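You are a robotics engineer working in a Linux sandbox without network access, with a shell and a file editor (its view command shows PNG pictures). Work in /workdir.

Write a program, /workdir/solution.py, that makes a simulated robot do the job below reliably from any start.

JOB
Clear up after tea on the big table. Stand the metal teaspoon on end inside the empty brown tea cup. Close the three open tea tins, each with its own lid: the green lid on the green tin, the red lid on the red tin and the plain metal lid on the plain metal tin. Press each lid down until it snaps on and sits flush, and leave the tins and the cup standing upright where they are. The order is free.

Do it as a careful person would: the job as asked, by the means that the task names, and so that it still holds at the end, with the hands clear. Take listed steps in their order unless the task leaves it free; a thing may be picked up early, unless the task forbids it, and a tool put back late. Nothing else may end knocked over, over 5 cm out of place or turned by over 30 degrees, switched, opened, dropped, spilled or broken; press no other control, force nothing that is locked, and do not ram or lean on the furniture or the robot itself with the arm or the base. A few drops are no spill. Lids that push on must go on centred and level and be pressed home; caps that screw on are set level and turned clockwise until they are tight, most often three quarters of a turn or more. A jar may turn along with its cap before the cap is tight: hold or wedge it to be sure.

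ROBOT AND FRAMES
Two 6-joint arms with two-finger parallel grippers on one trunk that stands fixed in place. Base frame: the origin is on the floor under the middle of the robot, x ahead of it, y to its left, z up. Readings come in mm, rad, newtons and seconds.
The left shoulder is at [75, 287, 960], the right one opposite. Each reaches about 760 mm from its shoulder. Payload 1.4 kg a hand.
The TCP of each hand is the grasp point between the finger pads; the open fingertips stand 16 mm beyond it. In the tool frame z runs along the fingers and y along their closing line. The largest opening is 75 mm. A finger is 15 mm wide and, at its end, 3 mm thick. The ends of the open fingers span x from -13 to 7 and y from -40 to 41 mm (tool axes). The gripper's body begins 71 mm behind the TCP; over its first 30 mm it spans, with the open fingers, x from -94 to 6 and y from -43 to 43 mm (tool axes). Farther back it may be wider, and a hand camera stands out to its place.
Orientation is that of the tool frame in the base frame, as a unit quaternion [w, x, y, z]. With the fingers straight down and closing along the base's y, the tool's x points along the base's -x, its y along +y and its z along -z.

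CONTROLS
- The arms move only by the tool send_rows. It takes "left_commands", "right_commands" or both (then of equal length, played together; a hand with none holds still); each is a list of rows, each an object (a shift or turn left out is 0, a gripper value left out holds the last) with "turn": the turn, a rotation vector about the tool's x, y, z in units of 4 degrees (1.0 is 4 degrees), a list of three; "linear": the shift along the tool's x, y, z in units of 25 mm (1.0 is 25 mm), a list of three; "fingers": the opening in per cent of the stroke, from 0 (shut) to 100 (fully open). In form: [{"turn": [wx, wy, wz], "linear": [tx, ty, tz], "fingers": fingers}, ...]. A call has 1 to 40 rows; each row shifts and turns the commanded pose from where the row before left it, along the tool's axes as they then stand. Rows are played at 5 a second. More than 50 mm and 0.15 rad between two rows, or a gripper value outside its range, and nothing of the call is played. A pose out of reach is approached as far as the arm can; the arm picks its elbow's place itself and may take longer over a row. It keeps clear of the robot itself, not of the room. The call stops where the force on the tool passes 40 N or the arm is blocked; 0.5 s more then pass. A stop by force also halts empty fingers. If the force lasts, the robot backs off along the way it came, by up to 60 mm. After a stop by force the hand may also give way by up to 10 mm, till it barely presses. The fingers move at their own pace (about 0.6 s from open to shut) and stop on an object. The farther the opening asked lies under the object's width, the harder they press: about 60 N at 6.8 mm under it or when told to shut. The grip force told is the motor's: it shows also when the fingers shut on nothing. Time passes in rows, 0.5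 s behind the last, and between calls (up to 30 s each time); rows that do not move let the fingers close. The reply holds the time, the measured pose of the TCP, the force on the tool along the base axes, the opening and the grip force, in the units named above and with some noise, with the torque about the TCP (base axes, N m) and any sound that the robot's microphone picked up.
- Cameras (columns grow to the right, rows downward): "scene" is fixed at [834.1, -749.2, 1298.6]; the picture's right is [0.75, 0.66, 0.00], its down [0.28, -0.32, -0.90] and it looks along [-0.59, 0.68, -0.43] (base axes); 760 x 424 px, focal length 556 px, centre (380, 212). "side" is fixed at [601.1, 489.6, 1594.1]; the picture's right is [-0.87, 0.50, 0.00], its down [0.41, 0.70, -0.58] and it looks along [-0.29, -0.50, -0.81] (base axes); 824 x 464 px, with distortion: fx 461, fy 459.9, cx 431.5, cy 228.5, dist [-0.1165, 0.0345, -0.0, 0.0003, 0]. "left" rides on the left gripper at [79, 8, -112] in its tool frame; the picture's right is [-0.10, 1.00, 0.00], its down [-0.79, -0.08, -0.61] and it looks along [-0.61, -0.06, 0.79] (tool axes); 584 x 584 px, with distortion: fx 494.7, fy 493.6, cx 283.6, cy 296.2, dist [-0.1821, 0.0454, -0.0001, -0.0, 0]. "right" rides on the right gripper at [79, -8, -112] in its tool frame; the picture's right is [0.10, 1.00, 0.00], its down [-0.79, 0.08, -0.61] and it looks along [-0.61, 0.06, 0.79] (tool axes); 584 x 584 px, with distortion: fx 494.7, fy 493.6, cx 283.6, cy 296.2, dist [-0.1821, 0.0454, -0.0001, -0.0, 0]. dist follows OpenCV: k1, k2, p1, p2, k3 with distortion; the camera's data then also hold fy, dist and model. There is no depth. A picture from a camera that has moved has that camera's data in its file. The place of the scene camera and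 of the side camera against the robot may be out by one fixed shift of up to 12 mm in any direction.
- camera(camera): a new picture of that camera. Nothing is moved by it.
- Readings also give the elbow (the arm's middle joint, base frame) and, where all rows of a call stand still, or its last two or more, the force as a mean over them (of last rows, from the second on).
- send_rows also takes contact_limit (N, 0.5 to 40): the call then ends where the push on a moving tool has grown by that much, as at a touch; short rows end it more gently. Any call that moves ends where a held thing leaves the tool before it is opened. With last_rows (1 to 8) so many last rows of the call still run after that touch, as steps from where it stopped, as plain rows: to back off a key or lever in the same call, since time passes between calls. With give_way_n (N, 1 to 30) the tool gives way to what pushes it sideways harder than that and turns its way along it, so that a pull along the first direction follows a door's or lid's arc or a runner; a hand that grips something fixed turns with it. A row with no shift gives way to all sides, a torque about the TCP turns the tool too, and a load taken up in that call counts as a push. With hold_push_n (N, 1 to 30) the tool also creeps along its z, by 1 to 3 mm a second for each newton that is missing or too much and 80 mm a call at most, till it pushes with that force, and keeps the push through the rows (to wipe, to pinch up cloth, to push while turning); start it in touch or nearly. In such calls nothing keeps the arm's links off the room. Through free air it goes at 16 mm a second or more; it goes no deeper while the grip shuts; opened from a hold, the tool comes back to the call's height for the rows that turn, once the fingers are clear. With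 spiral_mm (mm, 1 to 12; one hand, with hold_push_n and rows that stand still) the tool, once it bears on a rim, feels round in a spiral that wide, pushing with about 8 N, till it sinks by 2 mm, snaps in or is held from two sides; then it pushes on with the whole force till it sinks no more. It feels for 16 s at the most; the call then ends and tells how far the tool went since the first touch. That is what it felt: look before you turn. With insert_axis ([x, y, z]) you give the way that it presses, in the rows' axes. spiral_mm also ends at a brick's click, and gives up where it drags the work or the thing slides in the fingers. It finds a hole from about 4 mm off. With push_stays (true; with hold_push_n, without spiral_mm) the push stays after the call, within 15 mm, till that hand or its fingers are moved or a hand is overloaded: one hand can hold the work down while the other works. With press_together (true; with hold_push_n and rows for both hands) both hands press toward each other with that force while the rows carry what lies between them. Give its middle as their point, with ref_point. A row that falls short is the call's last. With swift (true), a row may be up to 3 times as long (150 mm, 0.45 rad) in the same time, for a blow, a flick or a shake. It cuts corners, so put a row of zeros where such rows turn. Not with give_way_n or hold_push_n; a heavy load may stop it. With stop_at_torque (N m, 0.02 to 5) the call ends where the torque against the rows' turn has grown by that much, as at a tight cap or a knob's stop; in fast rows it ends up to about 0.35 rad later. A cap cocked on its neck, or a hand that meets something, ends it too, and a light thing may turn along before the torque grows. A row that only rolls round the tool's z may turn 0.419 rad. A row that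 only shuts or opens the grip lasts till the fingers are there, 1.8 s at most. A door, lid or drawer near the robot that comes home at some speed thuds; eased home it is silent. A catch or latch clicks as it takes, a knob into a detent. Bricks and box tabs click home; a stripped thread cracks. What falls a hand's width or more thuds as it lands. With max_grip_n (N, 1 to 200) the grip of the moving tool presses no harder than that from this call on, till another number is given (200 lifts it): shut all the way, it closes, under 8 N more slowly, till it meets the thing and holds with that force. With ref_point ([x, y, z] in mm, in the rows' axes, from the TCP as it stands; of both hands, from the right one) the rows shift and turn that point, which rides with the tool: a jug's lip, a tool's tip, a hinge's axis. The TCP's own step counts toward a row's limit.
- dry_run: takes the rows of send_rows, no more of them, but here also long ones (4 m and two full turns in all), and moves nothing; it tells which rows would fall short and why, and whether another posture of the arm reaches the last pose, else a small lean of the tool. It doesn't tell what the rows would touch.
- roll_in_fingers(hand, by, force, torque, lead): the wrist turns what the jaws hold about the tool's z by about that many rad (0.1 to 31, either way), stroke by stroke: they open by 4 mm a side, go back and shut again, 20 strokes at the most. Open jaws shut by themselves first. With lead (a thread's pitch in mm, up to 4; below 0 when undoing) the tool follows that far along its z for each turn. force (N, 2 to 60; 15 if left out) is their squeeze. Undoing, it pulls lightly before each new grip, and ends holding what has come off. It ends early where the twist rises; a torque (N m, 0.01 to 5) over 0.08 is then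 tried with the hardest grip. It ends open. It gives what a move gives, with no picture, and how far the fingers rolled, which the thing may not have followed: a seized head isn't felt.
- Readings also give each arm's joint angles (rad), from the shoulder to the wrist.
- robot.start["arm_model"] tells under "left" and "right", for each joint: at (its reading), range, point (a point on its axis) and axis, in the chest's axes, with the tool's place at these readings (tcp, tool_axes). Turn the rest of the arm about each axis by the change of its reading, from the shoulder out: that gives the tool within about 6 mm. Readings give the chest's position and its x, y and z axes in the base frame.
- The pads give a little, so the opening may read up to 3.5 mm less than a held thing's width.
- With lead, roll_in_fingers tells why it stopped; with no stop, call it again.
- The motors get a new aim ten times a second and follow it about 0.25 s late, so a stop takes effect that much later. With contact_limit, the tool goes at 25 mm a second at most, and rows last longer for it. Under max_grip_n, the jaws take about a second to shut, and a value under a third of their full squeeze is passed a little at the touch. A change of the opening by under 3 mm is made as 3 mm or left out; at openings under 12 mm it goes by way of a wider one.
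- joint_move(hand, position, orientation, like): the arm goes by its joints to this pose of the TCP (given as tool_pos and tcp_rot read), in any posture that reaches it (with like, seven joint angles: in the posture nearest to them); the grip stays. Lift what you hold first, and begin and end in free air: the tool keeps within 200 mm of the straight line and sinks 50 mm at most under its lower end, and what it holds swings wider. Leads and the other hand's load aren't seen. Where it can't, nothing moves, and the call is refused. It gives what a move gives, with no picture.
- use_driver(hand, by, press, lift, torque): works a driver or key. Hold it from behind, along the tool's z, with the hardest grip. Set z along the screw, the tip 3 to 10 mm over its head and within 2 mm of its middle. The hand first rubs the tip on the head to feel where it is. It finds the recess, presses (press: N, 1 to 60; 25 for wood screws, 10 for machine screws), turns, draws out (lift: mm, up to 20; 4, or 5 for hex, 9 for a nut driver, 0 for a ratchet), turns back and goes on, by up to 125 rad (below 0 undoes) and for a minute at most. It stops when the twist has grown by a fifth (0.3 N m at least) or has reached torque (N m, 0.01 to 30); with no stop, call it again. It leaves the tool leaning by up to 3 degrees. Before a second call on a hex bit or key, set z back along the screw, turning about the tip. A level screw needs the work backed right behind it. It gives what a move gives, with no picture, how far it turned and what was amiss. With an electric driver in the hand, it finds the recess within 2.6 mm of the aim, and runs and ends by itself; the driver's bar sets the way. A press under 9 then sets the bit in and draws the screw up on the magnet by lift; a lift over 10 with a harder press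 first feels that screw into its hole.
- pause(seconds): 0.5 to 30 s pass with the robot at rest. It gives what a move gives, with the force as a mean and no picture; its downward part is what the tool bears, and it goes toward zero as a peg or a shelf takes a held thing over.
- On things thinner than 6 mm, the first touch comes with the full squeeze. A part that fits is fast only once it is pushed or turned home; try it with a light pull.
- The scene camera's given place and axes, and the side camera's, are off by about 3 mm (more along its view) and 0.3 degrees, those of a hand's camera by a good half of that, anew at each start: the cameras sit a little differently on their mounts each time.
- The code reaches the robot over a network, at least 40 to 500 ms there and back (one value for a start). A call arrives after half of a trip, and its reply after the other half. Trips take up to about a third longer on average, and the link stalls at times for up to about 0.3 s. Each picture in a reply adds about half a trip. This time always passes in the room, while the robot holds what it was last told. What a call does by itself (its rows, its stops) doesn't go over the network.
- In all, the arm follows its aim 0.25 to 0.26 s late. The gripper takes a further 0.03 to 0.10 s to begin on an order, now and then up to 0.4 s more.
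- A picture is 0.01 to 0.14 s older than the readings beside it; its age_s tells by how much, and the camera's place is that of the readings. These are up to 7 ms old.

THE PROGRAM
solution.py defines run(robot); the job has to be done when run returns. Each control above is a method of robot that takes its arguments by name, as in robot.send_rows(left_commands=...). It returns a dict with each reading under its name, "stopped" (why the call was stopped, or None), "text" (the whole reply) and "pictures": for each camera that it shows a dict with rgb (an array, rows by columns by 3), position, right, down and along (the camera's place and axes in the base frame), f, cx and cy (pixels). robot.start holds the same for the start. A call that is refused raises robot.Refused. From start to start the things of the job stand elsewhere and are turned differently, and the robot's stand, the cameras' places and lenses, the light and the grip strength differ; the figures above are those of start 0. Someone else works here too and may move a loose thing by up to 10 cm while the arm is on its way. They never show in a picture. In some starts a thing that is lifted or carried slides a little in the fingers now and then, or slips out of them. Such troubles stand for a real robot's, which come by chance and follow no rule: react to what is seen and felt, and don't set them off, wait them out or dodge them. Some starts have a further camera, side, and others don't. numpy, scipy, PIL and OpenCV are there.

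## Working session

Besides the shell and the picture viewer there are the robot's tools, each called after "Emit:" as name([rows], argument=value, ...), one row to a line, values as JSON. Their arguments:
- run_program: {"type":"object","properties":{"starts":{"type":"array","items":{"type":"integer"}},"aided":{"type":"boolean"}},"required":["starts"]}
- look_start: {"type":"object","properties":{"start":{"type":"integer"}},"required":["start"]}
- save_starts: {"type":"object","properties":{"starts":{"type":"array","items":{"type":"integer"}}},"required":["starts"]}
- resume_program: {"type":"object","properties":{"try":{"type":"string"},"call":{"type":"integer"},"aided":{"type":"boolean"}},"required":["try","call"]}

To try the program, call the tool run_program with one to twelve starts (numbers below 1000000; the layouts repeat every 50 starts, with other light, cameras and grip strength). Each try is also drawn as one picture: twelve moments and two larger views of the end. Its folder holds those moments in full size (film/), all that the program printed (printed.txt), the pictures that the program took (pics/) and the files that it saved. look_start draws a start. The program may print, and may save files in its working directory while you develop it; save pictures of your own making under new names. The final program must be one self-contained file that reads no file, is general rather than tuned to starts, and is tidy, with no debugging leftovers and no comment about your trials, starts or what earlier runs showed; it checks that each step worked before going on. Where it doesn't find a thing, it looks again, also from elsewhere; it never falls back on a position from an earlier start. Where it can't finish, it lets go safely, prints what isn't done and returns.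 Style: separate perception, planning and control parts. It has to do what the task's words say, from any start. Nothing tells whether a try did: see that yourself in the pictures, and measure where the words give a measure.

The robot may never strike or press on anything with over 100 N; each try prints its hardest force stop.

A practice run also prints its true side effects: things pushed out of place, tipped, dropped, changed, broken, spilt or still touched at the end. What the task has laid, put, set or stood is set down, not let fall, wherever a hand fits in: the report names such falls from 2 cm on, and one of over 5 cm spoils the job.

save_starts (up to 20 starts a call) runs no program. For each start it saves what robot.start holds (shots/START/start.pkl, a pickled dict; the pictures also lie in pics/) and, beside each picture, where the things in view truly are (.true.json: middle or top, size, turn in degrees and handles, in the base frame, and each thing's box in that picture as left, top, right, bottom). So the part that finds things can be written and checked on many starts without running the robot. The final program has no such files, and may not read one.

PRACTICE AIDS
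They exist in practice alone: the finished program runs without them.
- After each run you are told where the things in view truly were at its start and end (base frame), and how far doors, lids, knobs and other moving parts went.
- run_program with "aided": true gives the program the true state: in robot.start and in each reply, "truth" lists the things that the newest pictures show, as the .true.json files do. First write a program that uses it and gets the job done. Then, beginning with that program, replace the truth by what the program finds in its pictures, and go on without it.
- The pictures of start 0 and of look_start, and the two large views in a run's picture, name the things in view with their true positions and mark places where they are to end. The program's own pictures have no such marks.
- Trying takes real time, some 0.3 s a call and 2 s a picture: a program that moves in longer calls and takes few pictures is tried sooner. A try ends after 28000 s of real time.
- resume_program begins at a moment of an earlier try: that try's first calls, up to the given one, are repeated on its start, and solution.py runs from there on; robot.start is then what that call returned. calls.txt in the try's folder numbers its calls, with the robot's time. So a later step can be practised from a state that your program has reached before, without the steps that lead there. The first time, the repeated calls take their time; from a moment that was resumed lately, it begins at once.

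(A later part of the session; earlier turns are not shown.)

```bash
cd /workdir && ls && ls dev dev/src runs && cat dev/build.sh && wc -l dev/src/*.py && cat dev/src/00_head.py dev/src/10_arm.py dev/src/20_view.py
```

```text
dev
pics
runs
shots
solution.py
start0
dev:
ba.py
ba2.py
base0.py
build.sh
e1.py
e2.py
e3.py
e4.py
e5.py
e6.py
e7.py
err.pkl
err.py
err2.py
exlib.py
fit0.py
geo.py
kin.py
lib.py
logs.py
p.npy
rec.py
src
state.py
t1.py
t10.py
t11.py
t12.py
t13.py
t14.py
t2.py
t3.py
t4.py
t5.py
t6.py
t7.py
t8.py
t9.py
truth.py

dev/src:
00_head.py
10_arm.py
20_view.py
22_fit.py
24_find.py
26_scene.py
30_plan.py
40_control.py
50_job.py

runs:
003_start0
004_start0
005_start0
006_start0
006_start1
007_start0
008_start0
009_start11
009_start14
009_start2
009_start3
009_start7
009_start9
#!/bin/bash
cd /workdir
if [ "$1" = final ]; then cat dev/src/*.py | grep -v '#D$' > solution.py; else cat dev/src/*.py dev/rec.py > solution.py; fi
python -c "import ast;ast.parse(open('/workdir/solution.py').read())" && wc -l solution.py
  110 dev/src/00_head.py
  114 dev/src/10_arm.py
   79 dev/src/20_view.py
  153 dev/src/22_fit.py
  125 dev/src/24_find.py
  131 dev/src/26_scene.py
  194 dev/src/30_plan.py
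   96 dev/src/40_control.py
  335 dev/src/50_job.py
 1337 total
"""Clear up after tea: close three tins with their lids, stand the teaspoon in the brown cup.

Parts: geometry, the arm's model, perception, planning, control, and the job itself.
Lengths are in mm, angles in rad, positions in the base frame unless said otherwise.
"""
from dataclasses import dataclass
from itertools import combinations, product
from typing import NamedTuple

import cv2
import numpy as np
from scipy.ndimage import maximum_filter
from scipy.optimize import least_squares
from scipy.spatial.transform import Rotation

# ============================================================ geometry

UP = np.array([0.0, 0.0, 1.0])
DEG = np.pi / 180


def length(v):
    return np.linalg.norm(v, axis=-1)


def unit(v):
    return v / np.maximum(np.linalg.norm(v, axis=-1, keepdims=True), 1e-12)


def rot_x(a):
    c, s = np.cos(a), np.sin(a)
    return np.array([[1, 0, 0], [0, c, -s], [0, s, c]])


def rot_y(a):
    c, s = np.cos(a), np.sin(a)
    return np.array([[c, 0, s], [0, 1, 0], [-s, 0, c]])


def rot_z(a):
    c, s = np.cos(a), np.sin(a)
    return np.array([[c, -s, 0], [s, c, 0], [0, 0, 1]])


def turn_by(vector):
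    return Rotation.from_rotvec(vector).as_matrix()


def turn_of(matrix):
    return Rotation.from_matrix(matrix).as_rotvec()


def angle_between(a, b):
    return np.arctan2(length(np.cross(a, b)), a @ b)


def turn_between(a, b):
    """The shortest turn that takes direction a to direction b."""
    return turn_by(unit(np.cross(a, b)) * angle_between(a, b))


def heading(yaw):
    return np.array([np.cos(yaw), np.sin(yaw), 0.0])


def yaw_of(v):
    return np.arctan2(v[1], v[0])


def across(v, axis):
    """The part of v that lies square to a unit axis."""
    return v - (v @ axis)[..., None] * axis


def square_to(axis):
    """Two unit vectors square to an axis and to each other; for an upright one, y and -x."""
    first = unit(np.cross(axis, [1.0, 0.0, 0.0] if abs(axis[0]) < 0.8 else UP))
    return first, np.cross(axis, first)


def circle(axis, count):
    """Unit vectors evenly spread round an axis."""
    first, second = square_to(axis)
    angles = np.linspace(0, 2 * np.pi, count, endpoint=False)
    return np.outer(np.cos(angles), first) + np.outer(np.sin(angles), second)


def hand_axes(yaw, pitch):
    """Tool axes with a level closing line; the fingers lean by pitch from straight down toward yaw."""
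    return rot_z(yaw) @ rot_y(np.pi - pitch)


class Pose(NamedTuple):
    pos: np.ndarray
    axes: np.ndarray

    def apply(self, points):
        return self.pos + points @ self.axes.T

    def shifted(self, by):
        return Pose(self.pos + by, self.axes)

    def then(self, inner):
        """Where a pose lies that is given in this one's frame."""
        return Pose(self.apply(inner.pos), self.axes @ inner.axes)

    def inverse(self):
        return Pose(-self.pos @ self.axes, self.axes.T)


# ============================================================ the arm's model

class Kinematics:
    """Closed-form model of one arm as its motors read it, measured out of robot.start['arm_model']."""

    def __init__(self, model, chest):
        used = [0, 1, 3, 4, 5, 6]
        points = np.array(model["point"])[used] + chest
        axes = np.array(model["axis"])[used]
        tcp, tool = np.array(model["tcp"]) + chest, np.array(model["tool_axes"]).T
        wrist = points[4] + axes[4] * ((points[3] - points[4]) @ axes[4])
        self.foot = np.array([points[0, 0], points[0, 1], points[1, 2]])
        self.crank = length(points[1, :2] - points[0, :2])
        self.upper = length(points[2] - points[1])
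        self.fore = length(points[3] - points[2])
        self.neck = length(wrist - points[3])
        self.wrist_to_tcp = tool.T @ (tcp - wrist)
        self.home = self.inverse(Pose(tcp, tool))
        sign = np.sign(np.sum(self.frames(self.home)[1] * axes, axis=1))
        spans = np.array(model["range"])[used] - np.array(model["at"])[used, None]
        self.limits = np.sort(self.home[:, None] + sign[:, None] * spans, axis=1)

    def frames(self, q):
        """The pose of the TCP, the joints' axes, and points on them."""
        turn = rot_z(q[0])
        side = turn[:, 1]
        pitch = np.cumsum(q[1:4])
        link = [turn @ [np.sin(a), 0.0, np.cos(a)] for a in pitch]
        shoulder = self.foot + self.crank * turn[:, 0]
        elbow = shoulder + self.upper * link[0]
        knuckle = elbow + self.fore * link[1]
        wrist = knuckle + self.neck * link[2]
        hand = turn @ rot_y(pitch[2])
        tool = hand @ rot_x(q[4]) @ rot_z(q[5])
        axes = np.array([UP, side, side, side, hand[:, 0], tool[:, 2]])
        points = np.array([self.foot, shoulder, elbow, knuckle, wrist, wrist])
        return Pose(wrist + tool @ self.wrist_to_tcp, tool), axes, points

    def pose(self, q):
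        return self.frames(q)[0]

    def inverse(self, pose):
        """Joint angles for a pose; the elbow is straight where the pose is too far."""
        wrist = pose.apply(-self.wrist_to_tcp) - self.foot
        yaw = yaw_of(wrist)
        local = rot_z(-yaw) @ pose.axes
        pitch = np.arctan2(local[0, 2], local[2, 2]) % (2 * np.pi)
        swing = -np.arcsin(np.clip(local[1, 2], -1, 1))
        roll = yaw_of((rot_x(-swing) @ rot_y(-pitch) @ local)[:, 0])
        out = length(wrist[:2]) - self.crank - self.neck * np.sin(pitch)
        high = wrist[2] - self.neck * np.cos(pitch)
        cosine = (out ** 2 + high ** 2 - self.upper ** 2 - self.fore ** 2) / (2 * self.upper * self.fore)
        bend = np.arccos(np.clip(cosine, -1, 1))
        lift = np.arctan2(out, high) - np.arctan2(self.fore * np.sin(bend), self.upper + self.fore * np.cos(bend))
        return np.array([yaw, lift, bend, pitch - lift - bend, swing, roll])

    def room(self, q):
        """How far the joints are from the nearest limit, or from a straight elbow."""
        return min(np.min(q - self.limits[:, 0]), np.min(self.limits[:, 1] - q), q[2] - 0.25)

    def levers(self, q):
        """How the TCP moves with each joint, one row a joint."""
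        pose, axes, points = self.frames(q)
        return np.cross(axes, pose.pos - points)


def read_pose(reply, side):
    w, x, y, z = reply[f"{side}_tcp_rot"]
    return Pose(np.array(reply[f"{side}_tool_pos"], float), Rotation.from_quat([x, y, z, w]).as_matrix())


def camera_pose(picture):
    u, _, vt = np.linalg.svd(np.array([picture["right"], picture["down"], picture["along"]], float).T)
    return Pose(np.array(picture["position"], float), u @ vt)


class ArmModel:
    """Where a hand truly is for given joint readings. The errors are learnt from the hand's pictures."""

    JOINT_DOUBT = np.array([0.5, 0.5, 0.5, 3.0, 3.0, 3.0]) * DEG
    PLACE_DOUBT = 5.0

    def __init__(self, start, side):
        self.side = side
        self.kinematics = Kinematics(start["arm_model"][side], np.array(start["chest position"]))
        self.mount = read_pose(start, side).inverse().then(camera_pose(start["pictures"][side]))
        self.mount_error = np.zeros(3)
        self.errors = np.zeros(9)

    def pose(self, joints):
        return self.kinematics.pose(joints + self.errors[:6]).shifted(self.errors[6:])

    def joints(self, pose):
        return self.kinematics.inverse(pose.shifted(-self.errors[6:])) - self.errors[:6]

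    def joints_in(self, picture):
        """The joint readings at which the hand took a picture."""
        return self.kinematics.inverse(camera_pose(picture).then(self.mount.inverse()))

    def room(self, pose):
        joints = self.joints(pose)
        return min(self.kinematics.room(joints), self.kinematics.room(joints + self.errors[:6]))

    def bearing(self, place):
        """The yaw of a place as seen from the arm's foot."""
        return yaw_of(place - self.kinematics.foot)

    def strain(self):
        """The errors as multiples of what is to be expected of them."""
        home = self.kinematics.home
        shift = self.pose(home).pos - self.kinematics.pose(home).pos
        return np.r_[self.errors[:6] / self.JOINT_DOUBT, shift / self.PLACE_DOUBT]


# ============================================================ perception: pictures

TABLE = 740.0
OPEN = 75.0

# Corners of a finger and of the gripper's body in the tool frame; a finger's y counts from its pad.
FINGER_HULL = np.array([[7, 0, 16], [-7, 0, 16], [7, 3.5, 16], [7, 9, -12], [-20, 0, -12], [7, 26, -56],
                        [7, 26, -75], [7, 0, -75], [-60, 0, -75], [-60, 26, -75]], float)
BODY_HULL = np.array(list(product((-94, 8), (-55, 55), (-62, -80))), float)


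def finger_hulls(opening):
    return [(FINGER_HULL + [0, opening / 2, 0]) * [1, side, 1] for side in (-1, 1)]


class View:
    """One picture of a hand's camera, with the camera placed where the hand truly is."""

    def __init__(self, picture, model, opening):
        self.model, self.joints = model, model.joints_in(picture)
        self.focal = np.array([picture["f"], picture.get("fy", picture["f"])], float)
        self.middle = np.array([picture["cx"], picture["cy"]], float) - 0.5
        self.dist = np.array(picture.get("dist", np.zeros(5)), float)
        rgb = np.asarray(picture["rgb"])[..., :3].astype(np.float32) / 255
        self.lab = cv2.cvtColor(cv2.GaussianBlur(rgb, (0, 0), 0.7), cv2.COLOR_RGB2Lab)
        self.place()
        self.free = np.zeros(rgb.shape[:2], np.uint8)
        self.free[2:-2, 2:-2] = 1
        for hull in finger_hulls(opening) + [BODY_HULL]:
            self.cover(self.hand.apply(hull))

    def place(self):
        """Put the camera where the arm's model now says it was."""
        self.hand = self.model.pose(self.joints)
        self.eye, self.axes = self.hand.then(self.model.mount.shifted(self.model.mount_error))

    def cover(self, points, margin=5):
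        """Mark what lies behind a convex body as hidden."""
        hull = cv2.convexHull(np.clip(self.project(points), -3000, 3000).astype(np.int32))
        cv2.fillConvexPoly(self.free, hull, 0)
        cv2.polylines(self.free, [hull], True, 0, 2 * margin)

    def project(self, points):
        local = (points - self.eye) @ self.axes
        xy = local[..., :2] / np.maximum(local[..., 2:], 1.0)
        r2 = np.minimum(np.sum(xy ** 2, axis=-1, keepdims=True), 1.5)
        k1, k2, _, _, k3 = self.dist
        return xy * (1 + r2 * (k1 + r2 * (k2 + r2 * k3))) * self.focal + self.middle

    def colours(self, pixels):
        return resample(self.lab, pixels, cv2.INTER_LINEAR)

    def sees(self, pixels):
        return resample(self.free, pixels, cv2.INTER_NEAREST) > 0


def resample(image, pixels, how):
    flat = pixels.reshape(-1, pixels.shape[-2], 2).astype(np.float32)
    values = cv2.remap(image, flat, None, how, borderMode=cv2.BORDER_REPLICATE)
    return values.reshape(pixels.shape[:-1] + image.shape[2:])


def centre_camera(model, views):
    """Correct the camera's place along the closing line, by where the dark open fingers show."""
    z = np.linspace(-10, 12, 12)
    inner = np.stack([np.interp(z, (-12, 16), (-20, -7)), np.interp(z, (-12, 12), (-1.1, 0.4)), z], axis=1)
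    outer = np.stack([7 + 0 * z, np.interp(z, (-12, 12), (7.4, 3.2)), z], axis=1)
    shifts = np.multiply.outer(np.arange(-4, 4, 0.1), [0, 1, 0])
    contrast = np.zeros(len(shifts))
    for view, side, (edge, outward) in product(views, (-1, 1), ((inner, -1), (outer, 1))):
        for off in (-0.7, 0.7):
            line = (edge + [0, OPEN / 2 + off * outward, 0]) * [1, side, 1]
            light = view.colours(view.project(view.hand.apply(line + shifts[:, None])))[..., 0]
            contrast += np.sign(off) * light.mean(axis=1)
    model.mount_error -= shifts[np.argmax(cv2.blur(contrast[:, None], (1, 9)))]
    for view in views:
        view.place()
```

```bash
cd /workdir && cat dev/src/22_fit.py dev/src/24_find.py
```

```text
# ============================================================ perception: shapes and their fit

@dataclass(frozen=True)
class Round:
    """A round thing, placed by the middle of its top. Its circles are (radius, depth below the top).

    Rims show all the way round from above, bands on the near side only; a wall joins two circles.
    Its colour is read on the circles of its skin.
    """
    height: float
    radius: float
    rims: tuple
    bands: tuple
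    walls: tuple
    skin: tuple
    least_score: float = 0.68

    def outline(self, axes, toward):
        """The edges shown to an eye that lies at toward from it: points and their tangents."""
        axis = axes[:, 2]
        front = unit(across(toward, axis))
        side = np.cross(axis, front)
        above, away = toward @ axis, max(toward @ front, 1e-6)
        points, tangents = [], []
        for number, (radius, depth) in enumerate(self.rims + self.bands):
            if number < len(self.rims) and above + depth > 0.06 * away:
                angles = np.linspace(-np.pi, np.pi, 60, endpoint=False)
            else:
                angles = np.linspace(-0.88, 0.88, 24) * np.arccos(min(radius / away, 1.0))
            out = np.outer(np.cos(angles), front) + np.outer(np.sin(angles), side)
            points.append(radius * out - depth * axis)
            tangents.append(np.cross(axis, out))
        for (r0, d0), (r1, d1) in self.walls:
            cosine = (r0 - (r1 - r0) / (d1 - d0) * (above + d0)) / away
            for sign in (-1, 1) if abs(cosine) < 1 else ():
                out = cosine * front + sign * np.sqrt(1 - cosine ** 2) * side
                line = np.linspace(r0 * out - d0 * axis, r1 * out - d1 * axis, max(4, int((d1 - d0) / 3.5)))
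                points.append(line)
                tangents.append(np.tile(unit(line[1] - line[0]), (len(line), 1)))
        return np.vstack(points), np.vstack(tangents)

    def hull(self):
        ring = self.radius * circle(UP, 24)
        return np.vstack([ring, ring - self.height * UP])


def closed(tin, lid):
    """The shape of a tin with its lid pressed home."""
    def lowered(circles):
        return tuple((radius, depth + LID_RISE) for radius, depth in circles)

    return Round(tin.height + LID_RISE, lid.radius, lid.rims, lid.bands + lowered(tin.bands[2:]),
                 lid.walls + (lowered(tin.walls[-1]),), lowered(tin.skin))


class Teaspoon:
    """The spoon as it lies, placed by the point of the table under its middle; x runs toward the bowl."""

    END, NECK, BOWL, TIP = -70.0, 20.0, 47.5, 70.0
    BOWL_HEIGHT = 11.5

    def spine(self, x):
        """Points on the middle line of the handle."""
        return np.stack([x, 0 * x, np.interp(x, (self.END, self.NECK), (2.0, 13.0))], axis=-1)

    def outline(self, axes, toward):
        x = np.linspace(self.END + 4, self.NECK, 24)
        half = np.outer(np.interp(x, (self.END, self.END + 22, self.NECK), (4.3, 4.3, 2.0)), [0, 1, 0])
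        angles = np.linspace(-2.7, 2.7, 30)
        bowl = np.stack([self.BOWL + (self.TIP - self.BOWL) * np.cos(angles),
                         14 * np.sin(angles) * (1 - 0.12 * np.cos(angles)), self.BOWL_HEIGHT + 0 * angles], axis=1)
        end = [[self.END + 1, -1.5, 2.0], [self.END + 1, 1.5, 2.0]]
        lines = [line @ axes.T for line in (self.spine(x) + half, self.spine(x) - half, bowl, np.array(end))]
        return np.vstack(lines), np.vstack([unit(np.gradient(line, axis=0)) for line in lines])

    def hull(self):
        return self.outline(np.eye(3), UP)[0][::3]


CADDY_LID = Round(28.0, 37.4, rims=((36.75, 0.2),), bands=((37.4, 27.0),), walls=(((37.4, 3.0), (37.4, 26.0)),),
                  skin=((10, 0), (20, 0), (30, 0), (37, 8), (37, 18)), least_score=0.75)
METAL_LID = Round(28.0, 36.5, rims=((35.5, 0.2),), bands=((36.5, 27.2),), walls=(((36.5, 3.0), (36.5, 26.0)),),
                  skin=((10, 0), (20, 0), (30, 0)))
CADDY = Round(109.0, 36.0, rims=((33.6, 0.2),), bands=((33.6, 23.2), (35.9, 24.1), (35.9, 26.1)),
              walls=(((33.6, 3.0), (33.6, 20.0)), ((35.9, 31.0), (35.9, 102.0))),
              skin=((36, 31), (36, 40), (36, 50), (36, 60), (36, 68)))
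METAL_TIN = Round(131.0, 36.0, rims=((32.6, 0.2),), bands=((32.7, 23.7), (35.8, 31.3), (35.8, 124.0)),
                  walls=(((32.7, 3.0), (32.7, 20.0)), ((35.8, 38.0), (35.8, 118.0))),
                  skin=((36, 40), (36, 55), (36, 70), (36, 85)))
CUP = Round(78.0, 34.0, rims=((33.8, 0.0), (29.6, 0.0)), bands=((33.5, 4.2), (33.5, 8.2)),
            walls=(((33.5, 12.0), (31.4, 52.0)),), skin=((10, 0), (20, 0), (32, 20), (31, 35)))
SPOON = Teaspoon()
LID_RISE = 4.0


@dataclass
class Fix:
    """A fitted pose: how well the edges match, what part of them is in view, and the covariance."""
    pos: np.ndarray
    axes: np.ndarray
    score: float
    seen: float
    spread: np.ndarray

    @property
    def axis(self):
        return self.axes[:, 2]


def standing(pos, axis=UP):
    return Pose(pos, np.column_stack(square_to(axis) + (axis,)))


def edges_near(view, points, tangents, reach):
    """For each point: its pixel and normal, and the places and strengths of the edges along the normal."""
    pixels = view.project(points)
    along = unit(view.project(points + 0.3 * tangents) - pixels)
    normals = along[:, ::-1] * [1, -1]
    steps = np.arange(-reach - 2, reach + 3)
    grid = (pixels[:, None, None] + np.linspace(-3, 3, 5)[:, None, None] * along[:, None, None]
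            + steps[:, None] * normals[:, None, None])
    profile = view.colours(grid).mean(axis=1)
    slope = length(profile[:, 2:] - profile[:, :-2]) / 2
    free = view.sees(grid[:, 2])[:, 2:-2]
    before, here, after = slope[:, :-2], slope[:, 1:-1], slope[:, 2:]
    peak = (here > before) & (here >= after) & free
    places = steps[2:-2] + peak * 0.5 * (before - after) / np.minimum(before - 2 * here + after, -1e-6)
    return pixels, normals, places, peak * here ** 2 / (here ** 2 + 1.5 ** 2), free[:, reach]


def fit(view, shape, guess, slack, lean, spin=0.1 * DEG, reaches=(14, 8, 5, 3)):
    """Move a shape, by about slack, lean and spin at most, until its outline lies on the picture's edges."""
    prior = np.diag(np.r_[np.broadcast_to(slack, 3), lean, lean, spin] ** -2.0)
    change = np.zeros(6)
    for reach in reaches:
        pos = guess.pos + change[:3]
        points, tangents = shape.outline(guess.axes @ turn_by(change[3:]), view.eye - pos)
        pixels, normals, places, strengths, free = edges_near(view, pos + points, tangents, reach)
        moves = list(np.eye(3)) + [np.cross(hinge, points) for hinge in guess.axes.T]
        slopes = np.stack([np.sum((view.project(pos + points + 0.01 * move) - pixels) * normals, axis=1) / 0.01
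                           for move in moves], axis=1)
        step = np.zeros(6)
        for blur in np.geomspace(reach / 2, max(reach / 5, 0.7), 6):
            weights = strengths * np.exp(-0.5 * ((places - (slopes @ step)[:, None]) / blur) ** 2)
            weights /= (weights.sum(axis=1, keepdims=True) + 0.15) * 4 * max(blur, 1.0) ** 2
            normal = slopes.T @ (slopes * weights.sum(axis=1)[:, None]) + prior
            step = np.linalg.solve(normal, slopes.T @ (weights * places).sum(axis=1) - prior @ change)
        change += step
    hits = (strengths * np.exp(-0.5 * ((places - (slopes @ step)[:, None]) / 1.2) ** 2)).max(axis=1)
    return Fix(guess.pos + change[:3], guess.axes @ turn_by(change[3:]), hits[free].sum() / (free.sum() + 3),
               free.mean(), np.linalg.inv(normal))


# ============================================================ perception: finding things

SEARCHED = (200.0, 720.0), (-560.0, 560.0)
MAP_STEP = 2.0
MAP_X, MAP_Y = np.mgrid[-24:25, -24:25] * MAP_STEP


def from_above(view, height):
    """The picture laid flat on a level plane: its points, their colours, and which of them are in view."""
    xs, ys = (np.arange(low, high, MAP_STEP) for low, high in SEARCHED)
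    grid = np.stack(np.meshgrid(xs, ys, [height], indexing="ij"), axis=-1)[:, :, 0]
    pixels = view.project(grid)
    return grid, view.colours(pixels), view.sees(pixels)


def ring_kernel(radius, width):
    ring = np.exp(-0.5 * ((np.hypot(MAP_X, MAP_Y) - radius) / width) ** 2)
    return ring / ring.sum()


def peaks(grid, response, least, count):
    found = (response == maximum_filter(response, 15)) & (response > least)
    return grid[found][np.argsort(-response[found])[:count]]


def ring_places(view, shape):
    """Places where a ring of the size of a shape's top shows at the height of that top."""
    grid, lab, free = from_above(view, TABLE + shape.height)
    gx, gy = (cv2.Sobel(lab, cv2.CV_32F, *order) / 8 for order in ((0, 1), (1, 0)))
    weight = cv2.erode(free.astype(np.float32), None) / (np.sum(gx ** 2 + gy ** 2, axis=-1) + 1.5 ** 2)
    lines = np.sum(gx ** 2 - gy ** 2, axis=-1) * weight, np.sum(2 * gx * gy, axis=-1) * weight
    twice = 2 * np.arctan2(MAP_Y, MAP_X)
    rings = [ring_kernel(scale * shape.rims[0][0], 1.5) for scale in (0.92, 1.0, 1.08)]
    response = np.max([cv2.filter2D(lines[0], -1, ring * np.cos(twice))
                       + cv2.filter2D(lines[1], -1, ring * np.sin(twice)) for ring in rings], axis=0)
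    return peaks(grid, response, 0.25, 7)


def skin_colours(view, shape, fix):
    """Lightness, chroma and hue (in degrees) of the parts of a fitted thing that tell its colour."""
    out = circle(fix.axis, 36)
    facing = out @ unit(across(view.eye - fix.pos, fix.axis)) > 0.4
    points = np.vstack([radius * out[facing | (depth == 0)] - depth * fix.axis for radius, depth in shape.skin])
    pixels = view.project(fix.pos + points)
    light, a, b = view.colours(pixels)[view.sees(pixels)].T
    return light, np.hypot(a, b), np.degrees(np.arctan2(b, a))


def looks_like(name, view, shape, fix):
    """Whether a fitted thing has the colours of the thing of that name."""
    light, chroma, hue = skin_colours(view, shape, fix)
    if len(light) < 12:
        return False
    green = np.mean((hue > 104) & (chroma > 14))
    red = np.mean((hue > 0) & (hue < 50) & (chroma > 28))
    most = 0.5 if name.endswith("lid") else 0.06
    if name.startswith("green"):
        return green > max(most, 3 * red)
    if name.startswith("red"):
        return red > max(most, 3 * green)
    if name == "cup":
        return np.median(light) < 32 and 25 < np.median(hue) < 80
    return np.median(light) > 20 and max(green, red) < 1.2 * most


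def find_round_things(view, shapes):
    """Names and fixes of the named shapes that stand in a picture taken from well above them."""
    found = []
    for shape in dict.fromkeys(shapes.values()):
        for place in ring_places(view, shape):
            fix = fit(view, shape, standing(place), 25.0, 4 * DEG)
            if fix.score > shape.least_score and fix.seen > 0.45 and abs(fix.pos[2] - place[2]) < 35:
                found += [(name, fix) for name in shapes if shapes[name] is shape and looks_like(name, view, shape, fix)]
    return found


def find_spoon(view):
    """The spoon lying on the table, or None: a grey blob on the wood with a grey line running from it."""
    grid, lab, free = from_above(view, TABLE + SPOON.BOWL_HEIGHT)
    if free.sum() < 100:
        return None
    wood = max(np.percentile(lab[..., 2][free], 70), 8.0)

    def greyness(colours):
        return np.clip(1 - colours[..., 2] / wood, 0, 1)

    def handle_contrast(places, turns):
        spine = SPOON.spine(np.linspace(SPOON.END + 5, SPOON.NECK - 5, 16))
        lanes = spine + np.array([[0, 0, 0], [0, -10, 0], [0, 10, 0]])[:, None]
        pixels = view.project(places[:, None] + np.einsum("tij,lpj->ltpi", turns, lanes))
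        middle, left, right = greyness(view.colours(pixels))
        return np.mean(np.clip(middle - np.maximum(left, right), -0.1, 0.3) * view.sees(pixels[0]), axis=1)

    grey = np.where(free, greyness(lab), 0.3).astype(np.float32)
    blobs = cv2.filter2D(grey, -1, ring_kernel(0, 7.0) - ring_kernel(29, 3.0))
    turns = np.array([rot_z(yaw) for yaw in np.arange(0, 360, 1.5) * DEG])
    found = []
    for bowl in peaks(grid, blobs, 0.25, 12):
        places = bowl - turns @ [SPOON.BOWL, 0, SPOON.BOWL_HEIGHT]
        best = np.argmax(handle_contrast(places, turns))
        fix = fit(view, SPOON, Pose(places[best], turns[best]), (8.0, 8.0, 1.0), 0.5 * DEG, 4 * DEG, (8, 5, 3, 3))
        if fix.score > 0.6 and fix.seen > 0.7 and handle_contrast(fix.pos[None], fix.axes[None])[0] > 0.2:
            found.append(fix)
    return max(found, key=lambda fix: fix.score, default=None)


def best_fit(view, shape, guesses, slack, lean):
    return max((fit(view, shape, guess, slack, lean) for guess in guesses), key=lambda fix: fix.score)


def find_close_by(view, name, shape, top):
    """The fix of a standing thing that a close picture shows within some millimetres of top, or None."""
    guesses = [standing(top + [x, y, 0]) for x, y in product((-12, -4, 4, 12), repeat=2)]
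    fix = best_fit(view, shape, guesses, (8.0, 8.0, 4.0), 1.5 * DEG)
    return fix if fix.score > 0.5 and fix.seen > 0.3 and looks_like(name, view, shape, fix) else None


def find_in_hand(view, shape, held):
    """The pose in the tool frame of a held lid, which may have slid or turned from held, or None."""
    guesses = [view.hand.then(Pose(held.pos + [x, 0, z], rot_y(turn * DEG) @ held.axes))
               for x, z, turn in product((-6, 0, 6), (-6, 0, 6), (-12, 0, 12))]
    fix = best_fit(view, shape, guesses, 5.0, 6 * DEG)
    return view.hand.inverse().then(fix) if fix.score > 0.5 else None
```

```bash
cd /workdir && cat dev/src/26_scene.py dev/src/30_plan.py
```

```text
# ============================================================ perception: the scene

class Sighting:
    """A standing thing as one picture shows it, kept in the camera's own frame."""

    def __init__(self, name, view, shape, fix):
        self.name, self.view, self.shape, self.seen = name, view, shape, fix.seen
        self.top, self.axis = (fix.pos - view.eye) @ view.axes, fix.axis @ view.axes
        range_doubt = np.r_[0.008 * (fix.pos - view.eye), 0.0, 0.0]
        spread = fix.spread[:5, :5] + np.outer(range_doubt, range_doubt) + np.diag([0.8] * 3 + [0.4 * DEG] * 2) ** 2
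        self.whiten = np.linalg.inv(np.linalg.cholesky(spread[2:, 2:]))
        self.gain = spread[:2, 2:] @ np.linalg.inv(spread[2:, 2:])

    def measure(self):
        """Its top if it stands upright on the table, and by how many sigmas the picture says otherwise."""
        top, axis = self.view.eye + self.view.axes @ self.top, self.view.axes @ self.axis
        amiss = np.array([top[2] - TABLE - self.shape.height, axis[0], axis[1]])
        return np.append(top[:2] - self.gain @ amiss, TABLE + self.shape.height), self.whiten @ amiss


def calibrate(models, sightings):
    """Find the arms' errors with which things stand upright on the table and stay put between pictures."""
    sure = [s for s in sightings if s.seen > 0.55]
    views = {s.view for s in sure}
    pairs = []
    for late, sighting in enumerate(sure):
        pairs += [(early, late) for early in range(late) if sure[early].name == sighting.name][-2:]

    def residuals(errors):
        for model, own in zip(models, errors.reshape(len(models), -1)):
            model.errors = own
        for view in views:
            view.place()
        measures = [s.measure() for s in sure]
        return np.concatenate([model.strain() for model in models] + [amiss for _, amiss in measures]
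                              + [(measures[a][0] - measures[b][0])[:2] / 2.0 for a, b in pairs])

    errors = np.concatenate([model.errors for model in models])
    scale = np.tile([DEG] * 6 + [3.0] * 3, len(models))
    for tolerance in (8.0, 2.0):
        errors = least_squares(residuals, errors, x_scale=scale, loss="cauchy", f_scale=tolerance, ftol=1e-3).x
    residuals(errors)
    for sighting in sightings:
        sighting.view.place()


class Scene:
    """What is known of the table: where the top of each round thing, and the spoon, were last seen."""

    def __init__(self, models):
        self.models = models
        self.shapes = {"green lid": CADDY_LID, "red lid": CADDY_LID, "metal lid": METAL_LID,
                       "green tin": CADDY, "red tin": CADDY, "metal tin": METAL_TIN, "cup": CUP}
        self.sightings = []
        self.places = {}
        self.spoon = None

    def take_in(self, views):
        """Learn from pictures taken from above; gives the names of the things found in them."""
        fresh = [Sighting(name, view, self.shapes[name], fix)
                 for view in views for name, fix in find_round_things(view, self.shapes)]
        found = self.add(fresh)
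        for view in views:
            view.place()
        spoon = max(filter(None, map(find_spoon, views)), key=lambda fix: fix.score, default=None)
        if spoon:
            self.spoon = spoon
            found.add("spoon")
        return found

    def add(self, fresh):
        self.sightings += fresh
        calibrate(self.models, self.sightings)
        found = set()
        for sighting in fresh:
            top, amiss = sighting.measure()
            if length(amiss) < 5:
                self.places[sighting.name] = top
                found.add(sighting.name)
        return found

    def confirm(self, view, name):
        """The exact fix of a thing in a close picture, or None if it is not where it was."""
        shape = self.shapes[name]
        fix = find_close_by(view, name, shape, self.places[name])
        if fix is None:
            return None
        sighting = Sighting(name, view, shape, fix)
        self.add([sighting])
        view.place()
        return fit(view, shape, standing(sighting.measure()[0]), (3.0, 3.0, 1.5), 0.5 * DEG, reaches=(8, 5, 3))

    def place_of(self, name):
        if name == "spoon":
            return self.spoon.pos if self.spoon else None
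        return self.places.get(name)

    def forget(self, name):
        if name == "spoon":
            self.spoon = None
        self.places.pop(name, None)

    def put_together(self, lid, tin):
        self.shapes[tin] = closed(self.shapes[tin], self.shapes.pop(lid))
        self.places[tin] = self.places[tin] + LID_RISE * UP
        self.forget(lid)

    def back(self):
        """How far out the table is taken to hold nothing but the things of the job."""
        return np.median([top[0] for name, top in self.places.items() if not name.endswith("lid")])

    def spoon_spots(self):
        """Other poses for the spoon, nearest first, in which it lies where things have been seen standing."""
        feet = np.vstack([s.measure()[0] + 30 * circle(UP, 8) for s in self.sightings if length(s.measure()[1]) < 3])
        table = cv2.convexHull(feet[:, :2].astype(np.float32))
        shifts = sorted(product(range(-120, 121, 30), range(-200, 201, 50), [0]), key=lambda shift: np.hypot(*shift[:2]))
        for shift, yaw in product(shifts, np.arange(0, 360, 30) * DEG):
            spoon = Pose(self.spoon.pos + shift, rot_z(yaw))
            ends = spoon.apply(np.outer([SPOON.END, SPOON.BOWL], [1, 0, 0]))
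            if all(cv2.pointPolygonTest(table, (x, y), False) > 0 for x, y, _ in ends):
                yield spoon

    def posts(self, *but):
        """The things as upright cylinders: rows of x, y, radius and the top's height."""
        rows = [(*top[:2], self.shapes[name].radius, top[2]) for name, top in self.places.items() if name not in but]
        if self.spoon and "spoon" not in but:
            rows += [(*(self.spoon.pos + x * self.spoon.axes[:, 0])[:2], radius, TABLE + 14)
                     for x, radius in ((-60, 10), (-40, 10), (-20, 10), (0, 10), (20, 10), (40, 15), (55, 15))]
        return np.array(rows).reshape(-1, 4)


# ============================================================ planning

CLEAR_HEIGHT = TABLE + 165.0
NO_LOAD = np.zeros((0, 3))
GRIP_DEPTH = 5.0
SPOON_OPENING = 32.0
CUP_DEPTH = 69.0
CUP_ENTRY = CUP_DEPTH + 15.0
GOOD, FAIR, POOR = 16.0, 8.0, -12.0
CAMERA_HULL = np.array(list(product((-24, 24), (-24, 24), (2, -28))), float)
WRIST_HULL = np.array(list(product((-80, 0), (-36, 36), (-100, -200))), float)


def wire(corners):
    """Points on all the lines between the corners of a convex body."""
    return np.vstack([np.linspace(a, b, 2 + int(length(b - a) / 20)) for a, b in combinations(corners, 2)])


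class LidPlan(NamedTuple):
    merit: float
    side: str
    yaw: float
    pitch: float


class SpoonGrip(NamedTuple):
    """A grip on the handle at along; the hand faces the bowl (1) or the handle's end (-1) and leans by pitch."""
    facing: int
    pitch: float
    along: float

    def held(self):
        """The spoon's pose in the tool frame, if the fingertips were on the table as they shut."""
        reach_down = 16 * np.cos(self.pitch) + 7 * abs(np.sin(self.pitch))
        pos = np.array([self.along - self.facing * 11 * np.sin(self.pitch), 0.0, reach_down + 0.5])
        return Pose(pos, hand_axes(0.0 if self.facing > 0 else np.pi, self.pitch)).inverse()

    def load(self):
        return self.held().apply(SPOON.hull())

    def hand_for(self, spoon):
        return Pose(spoon.pos, spoon.axes).then(self.held().inverse())


class SpoonPlan(NamedTuple):
    """With lay_at, the spoon is only laid down there, to be taken anew."""
    merit: float
    side: str
    grip: SpoonGrip
    lay_at: Pose


def gap_to(posts, points):
    """The least distance from points to upright cylinders; below zero inside."""
    out = length(points[:, None, :2] - posts[:, :2]) - posts[:, 2]
    over = points[:, None, 2] - posts[:, 3]
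    return np.min(np.where((out > 0) & (over > 0), np.hypot(out, over), np.maximum(out, over)), initial=np.inf)


def lid_way(top, yaw, pitch):
    """Hand poses at a lid with its top there: to look at it, just behind it, and round it."""
    grasp = Pose(top - GRIP_DEPTH * UP, hand_axes(yaw, pitch))
    behind = grasp.shifted(-35 * heading(yaw))
    return behind.shifted(48 * UP), behind, grasp


def lid_in_hand(pitch):
    return lid_way(np.zeros(3), 0.0, pitch)[2].inverse().then(standing(np.zeros(3)))


def spoon_in_cup(rim, yaw, lean):
    """The spoon with its bowl on the cup's bottom and its handle leaning away from yaw, just off the rim."""
    axes = rot_z(yaw) @ rot_y(np.pi / 2 - lean)
    tip = rim - CUP_DEPTH * UP + max(CUP_DEPTH * np.tan(lean) - 19, 0.0) * heading(yaw)
    return Pose(tip - axes @ [SPOON.TIP, 0, SPOON.BOWL_HEIGHT], axes)


class Planner:
    """Chooses poses that one arm reaches and in which its hand keeps clear of the things on the table."""

    def __init__(self, model, scene):
        self.model, self.scene = model, scene
        camera = model.mount.apply(CAMERA_HULL)
        stalk = np.vstack([camera[camera[:, 2] < model.mount.pos[2]], [[0, -20, -110], [0, 20, -110]]])
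        body = np.vstack([wire(hull) for hull in (BODY_HULL - [0, 0, 9], WRIST_HULL, camera, stalk)])
        self.hands = {opening: np.unique(np.vstack([body] + [wire(hull) for hull in finger_hulls(opening)]).round(), axis=0)
                      for opening in (OPEN, SPOON_OPENING)}

    def hover(self, pose, load=NO_LOAD):
        """A pose above the given one, drawn in if need be, with hand and load over everything on the table."""
        lowest = pose.apply(np.vstack([self.hands[OPEN], load]))[:, 2].min()
        above = pose.shifted(max(CLEAR_HEIGHT - lowest, 0.0) * UP)
        inward = -heading(self.model.bearing(pose.pos))
        choices = (above.shifted(back * inward) for back in range(0, 150, 20))
        return next((choice for choice in choices if self.model.room(choice) > 0.03), above)

    def viewpoint(self, point, yaw, height=345.0):
        """A reachable pose with the camera that high over the table and the point in its clear field, or None."""
        for pitch in np.arange(10, 45, 8) * DEG:
            axes = hand_axes(yaw, pitch)
            sight = axes @ rot_y(-20 * DEG) @ UP
            eye = point + sight * (TABLE + height - point[2]) / sight[2]
            pose = Pose(eye - axes @ self.model.mount.pos, axes)
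            if self.model.room(pose) > 0.1:
                return pose
        return None

    def merit(self, way, target, opening=OPEN, load=NO_LOAD):
        """How good it is to come down from above and go through the poses of way; -inf if out of reach.

        It counts the gap to other things and to the table, the joints' room, and how far the hand
        juts out behind the target, where things stand that are not known.
        """
        room = min(self.model.room(pose) for pose in way)
        if room < 0.03:
            return -np.inf
        above = self.hover(way[0], load)
        if self.model.room(above) < 0.03:
            return -np.inf
        way = [Pose(pos, above.axes) for pos in np.linspace(above.pos, way[0].pos, 4)[1:-1]] + list(way)
        hand = self.hands[opening]
        points = np.vstack([pose.apply(np.vstack([hand, load])) for pose in way])
        bulk = np.vstack([pose.apply(hand[hand[:, 2] < -35]) for pose in way])
        gap = min(gap_to(self.scene.posts(target), points), gap_to(self.scene.posts(), bulk), bulk[:, 2].min() - TABLE)
        low = points[points[:, 2] < TABLE + 200]
        jut = np.max(low[:, 0], initial=0.0) - max(self.scene.place_of(target)[0] + 45, self.scene.back())
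        return min(gap, 10 + 0.5 * (gap - 10), 18) + 30 * min(room, 0.2) - 0.3 * max(jut, 0.0) - 6

    def approach(self, name, pitch, load=NO_LOAD):
        """The best (merit, yaw) for taking the lid of that name, or for setting the load on that tin."""
        top = self.scene.places[name] + (LID_RISE * UP if len(load) else 0.0)
        bearing = self.model.bearing(top)
        far = 0.02 * (length(top - self.model.kinematics.foot) - 450)
        options = []
        for turn in np.arange(-100, 101, 10) * DEG:
            way = lid_way(top, bearing + turn, pitch)
            merit = self.merit(way[::2] if len(load) else way, name, load=load)
            options.append((merit - 7 * abs(turn) - far, bearing + turn))
        return max(options)

    def plan_lid(self, lid, tin):
        plans = []
        for pitch in np.array([30, 35, 25, 40, 20]) * DEG:
            taking, yaw = self.approach(lid, pitch)
            setting, _ = self.approach(tin, pitch, lid_in_hand(pitch).apply(self.scene.shapes[lid].hull()))
            merit = 0.75 * min(taking, setting) + 0.25 * max(taking, setting) - 0.25 * abs(pitch / DEG - 30)
            plans.append(LidPlan(merit, self.model.side, yaw, pitch))
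            if merit > GOOD:
                break
        return max(plans)

    def at_spoon(self, grip, spoon):
        """The merit of taking the spoon, or laying it down, in that pose with that grip."""
        return self.merit([grip.hand_for(spoon)], "spoon", SPOON_OPENING, grip.load())

    def into_cup(self, grip):
        """The best (merit, yaw, lean) for standing the spoon in the cup from that grip."""
        options = []
        for yaw, lean in product(np.arange(0, 360, 15) * DEG, np.array([12, 20, 26]) * DEG):
            hand = grip.hand_for(spoon_in_cup(self.scene.places["cup"], yaw, lean))
            merit = self.merit([hand.shifted(CUP_ENTRY * UP), hand], "cup", SPOON_OPENING, grip.load())
            options.append((merit - 0.15 * abs(lean / DEG - 20) - 2 * abs(self.model.joints(hand)[5]), yaw, lean))
        return max(options)


def plan_spoon(planners, scene):
    """How to take the spoon so that it can be stood in the cup, or else to lay it down more handily."""
    grips = [(planner, SpoonGrip(*choice)) for planner in planners
             for choice in product((1, -1), np.arange(-16, 33, 8) * DEG, (-28.0, -42.0))]
    for_cup = [(planner.into_cup(grip)[0], planner, grip) for planner, grip in grips]
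    for_cup = sorted((entry for entry in for_cup if entry[0] > 0), key=lambda entry: -entry[0])

    def direct(spoon):
        best = SpoonPlan(-np.inf, "", None, None)
        for merit, planner, grip in for_cup:
            if merit > best.merit:
                best = max(best, SpoonPlan(min(merit, planner.at_spoon(grip, spoon)), planner.model.side, grip, None),
                           key=lambda plan: plan.merit)
        return best

    best = direct(scene.spoon)
    takes = sorted(((planner.at_spoon(grip, scene.spoon), planner, grip) for planner, grip in grips),
                   key=lambda entry: -entry[0])[:8]
    for spoon in scene.spoon_spots():
        if best.merit > FAIR:
            break
        later = direct(spoon).merit
        for merit, planner, grip in takes:
            if min(merit, later) - 3 > best.merit:
                merit = min(merit, later, planner.at_spoon(grip, spoon)) - 3
                best = max(best, SpoonPlan(merit, planner.model.side, grip, spoon), key=lambda plan: plan.merit)
    return best
```

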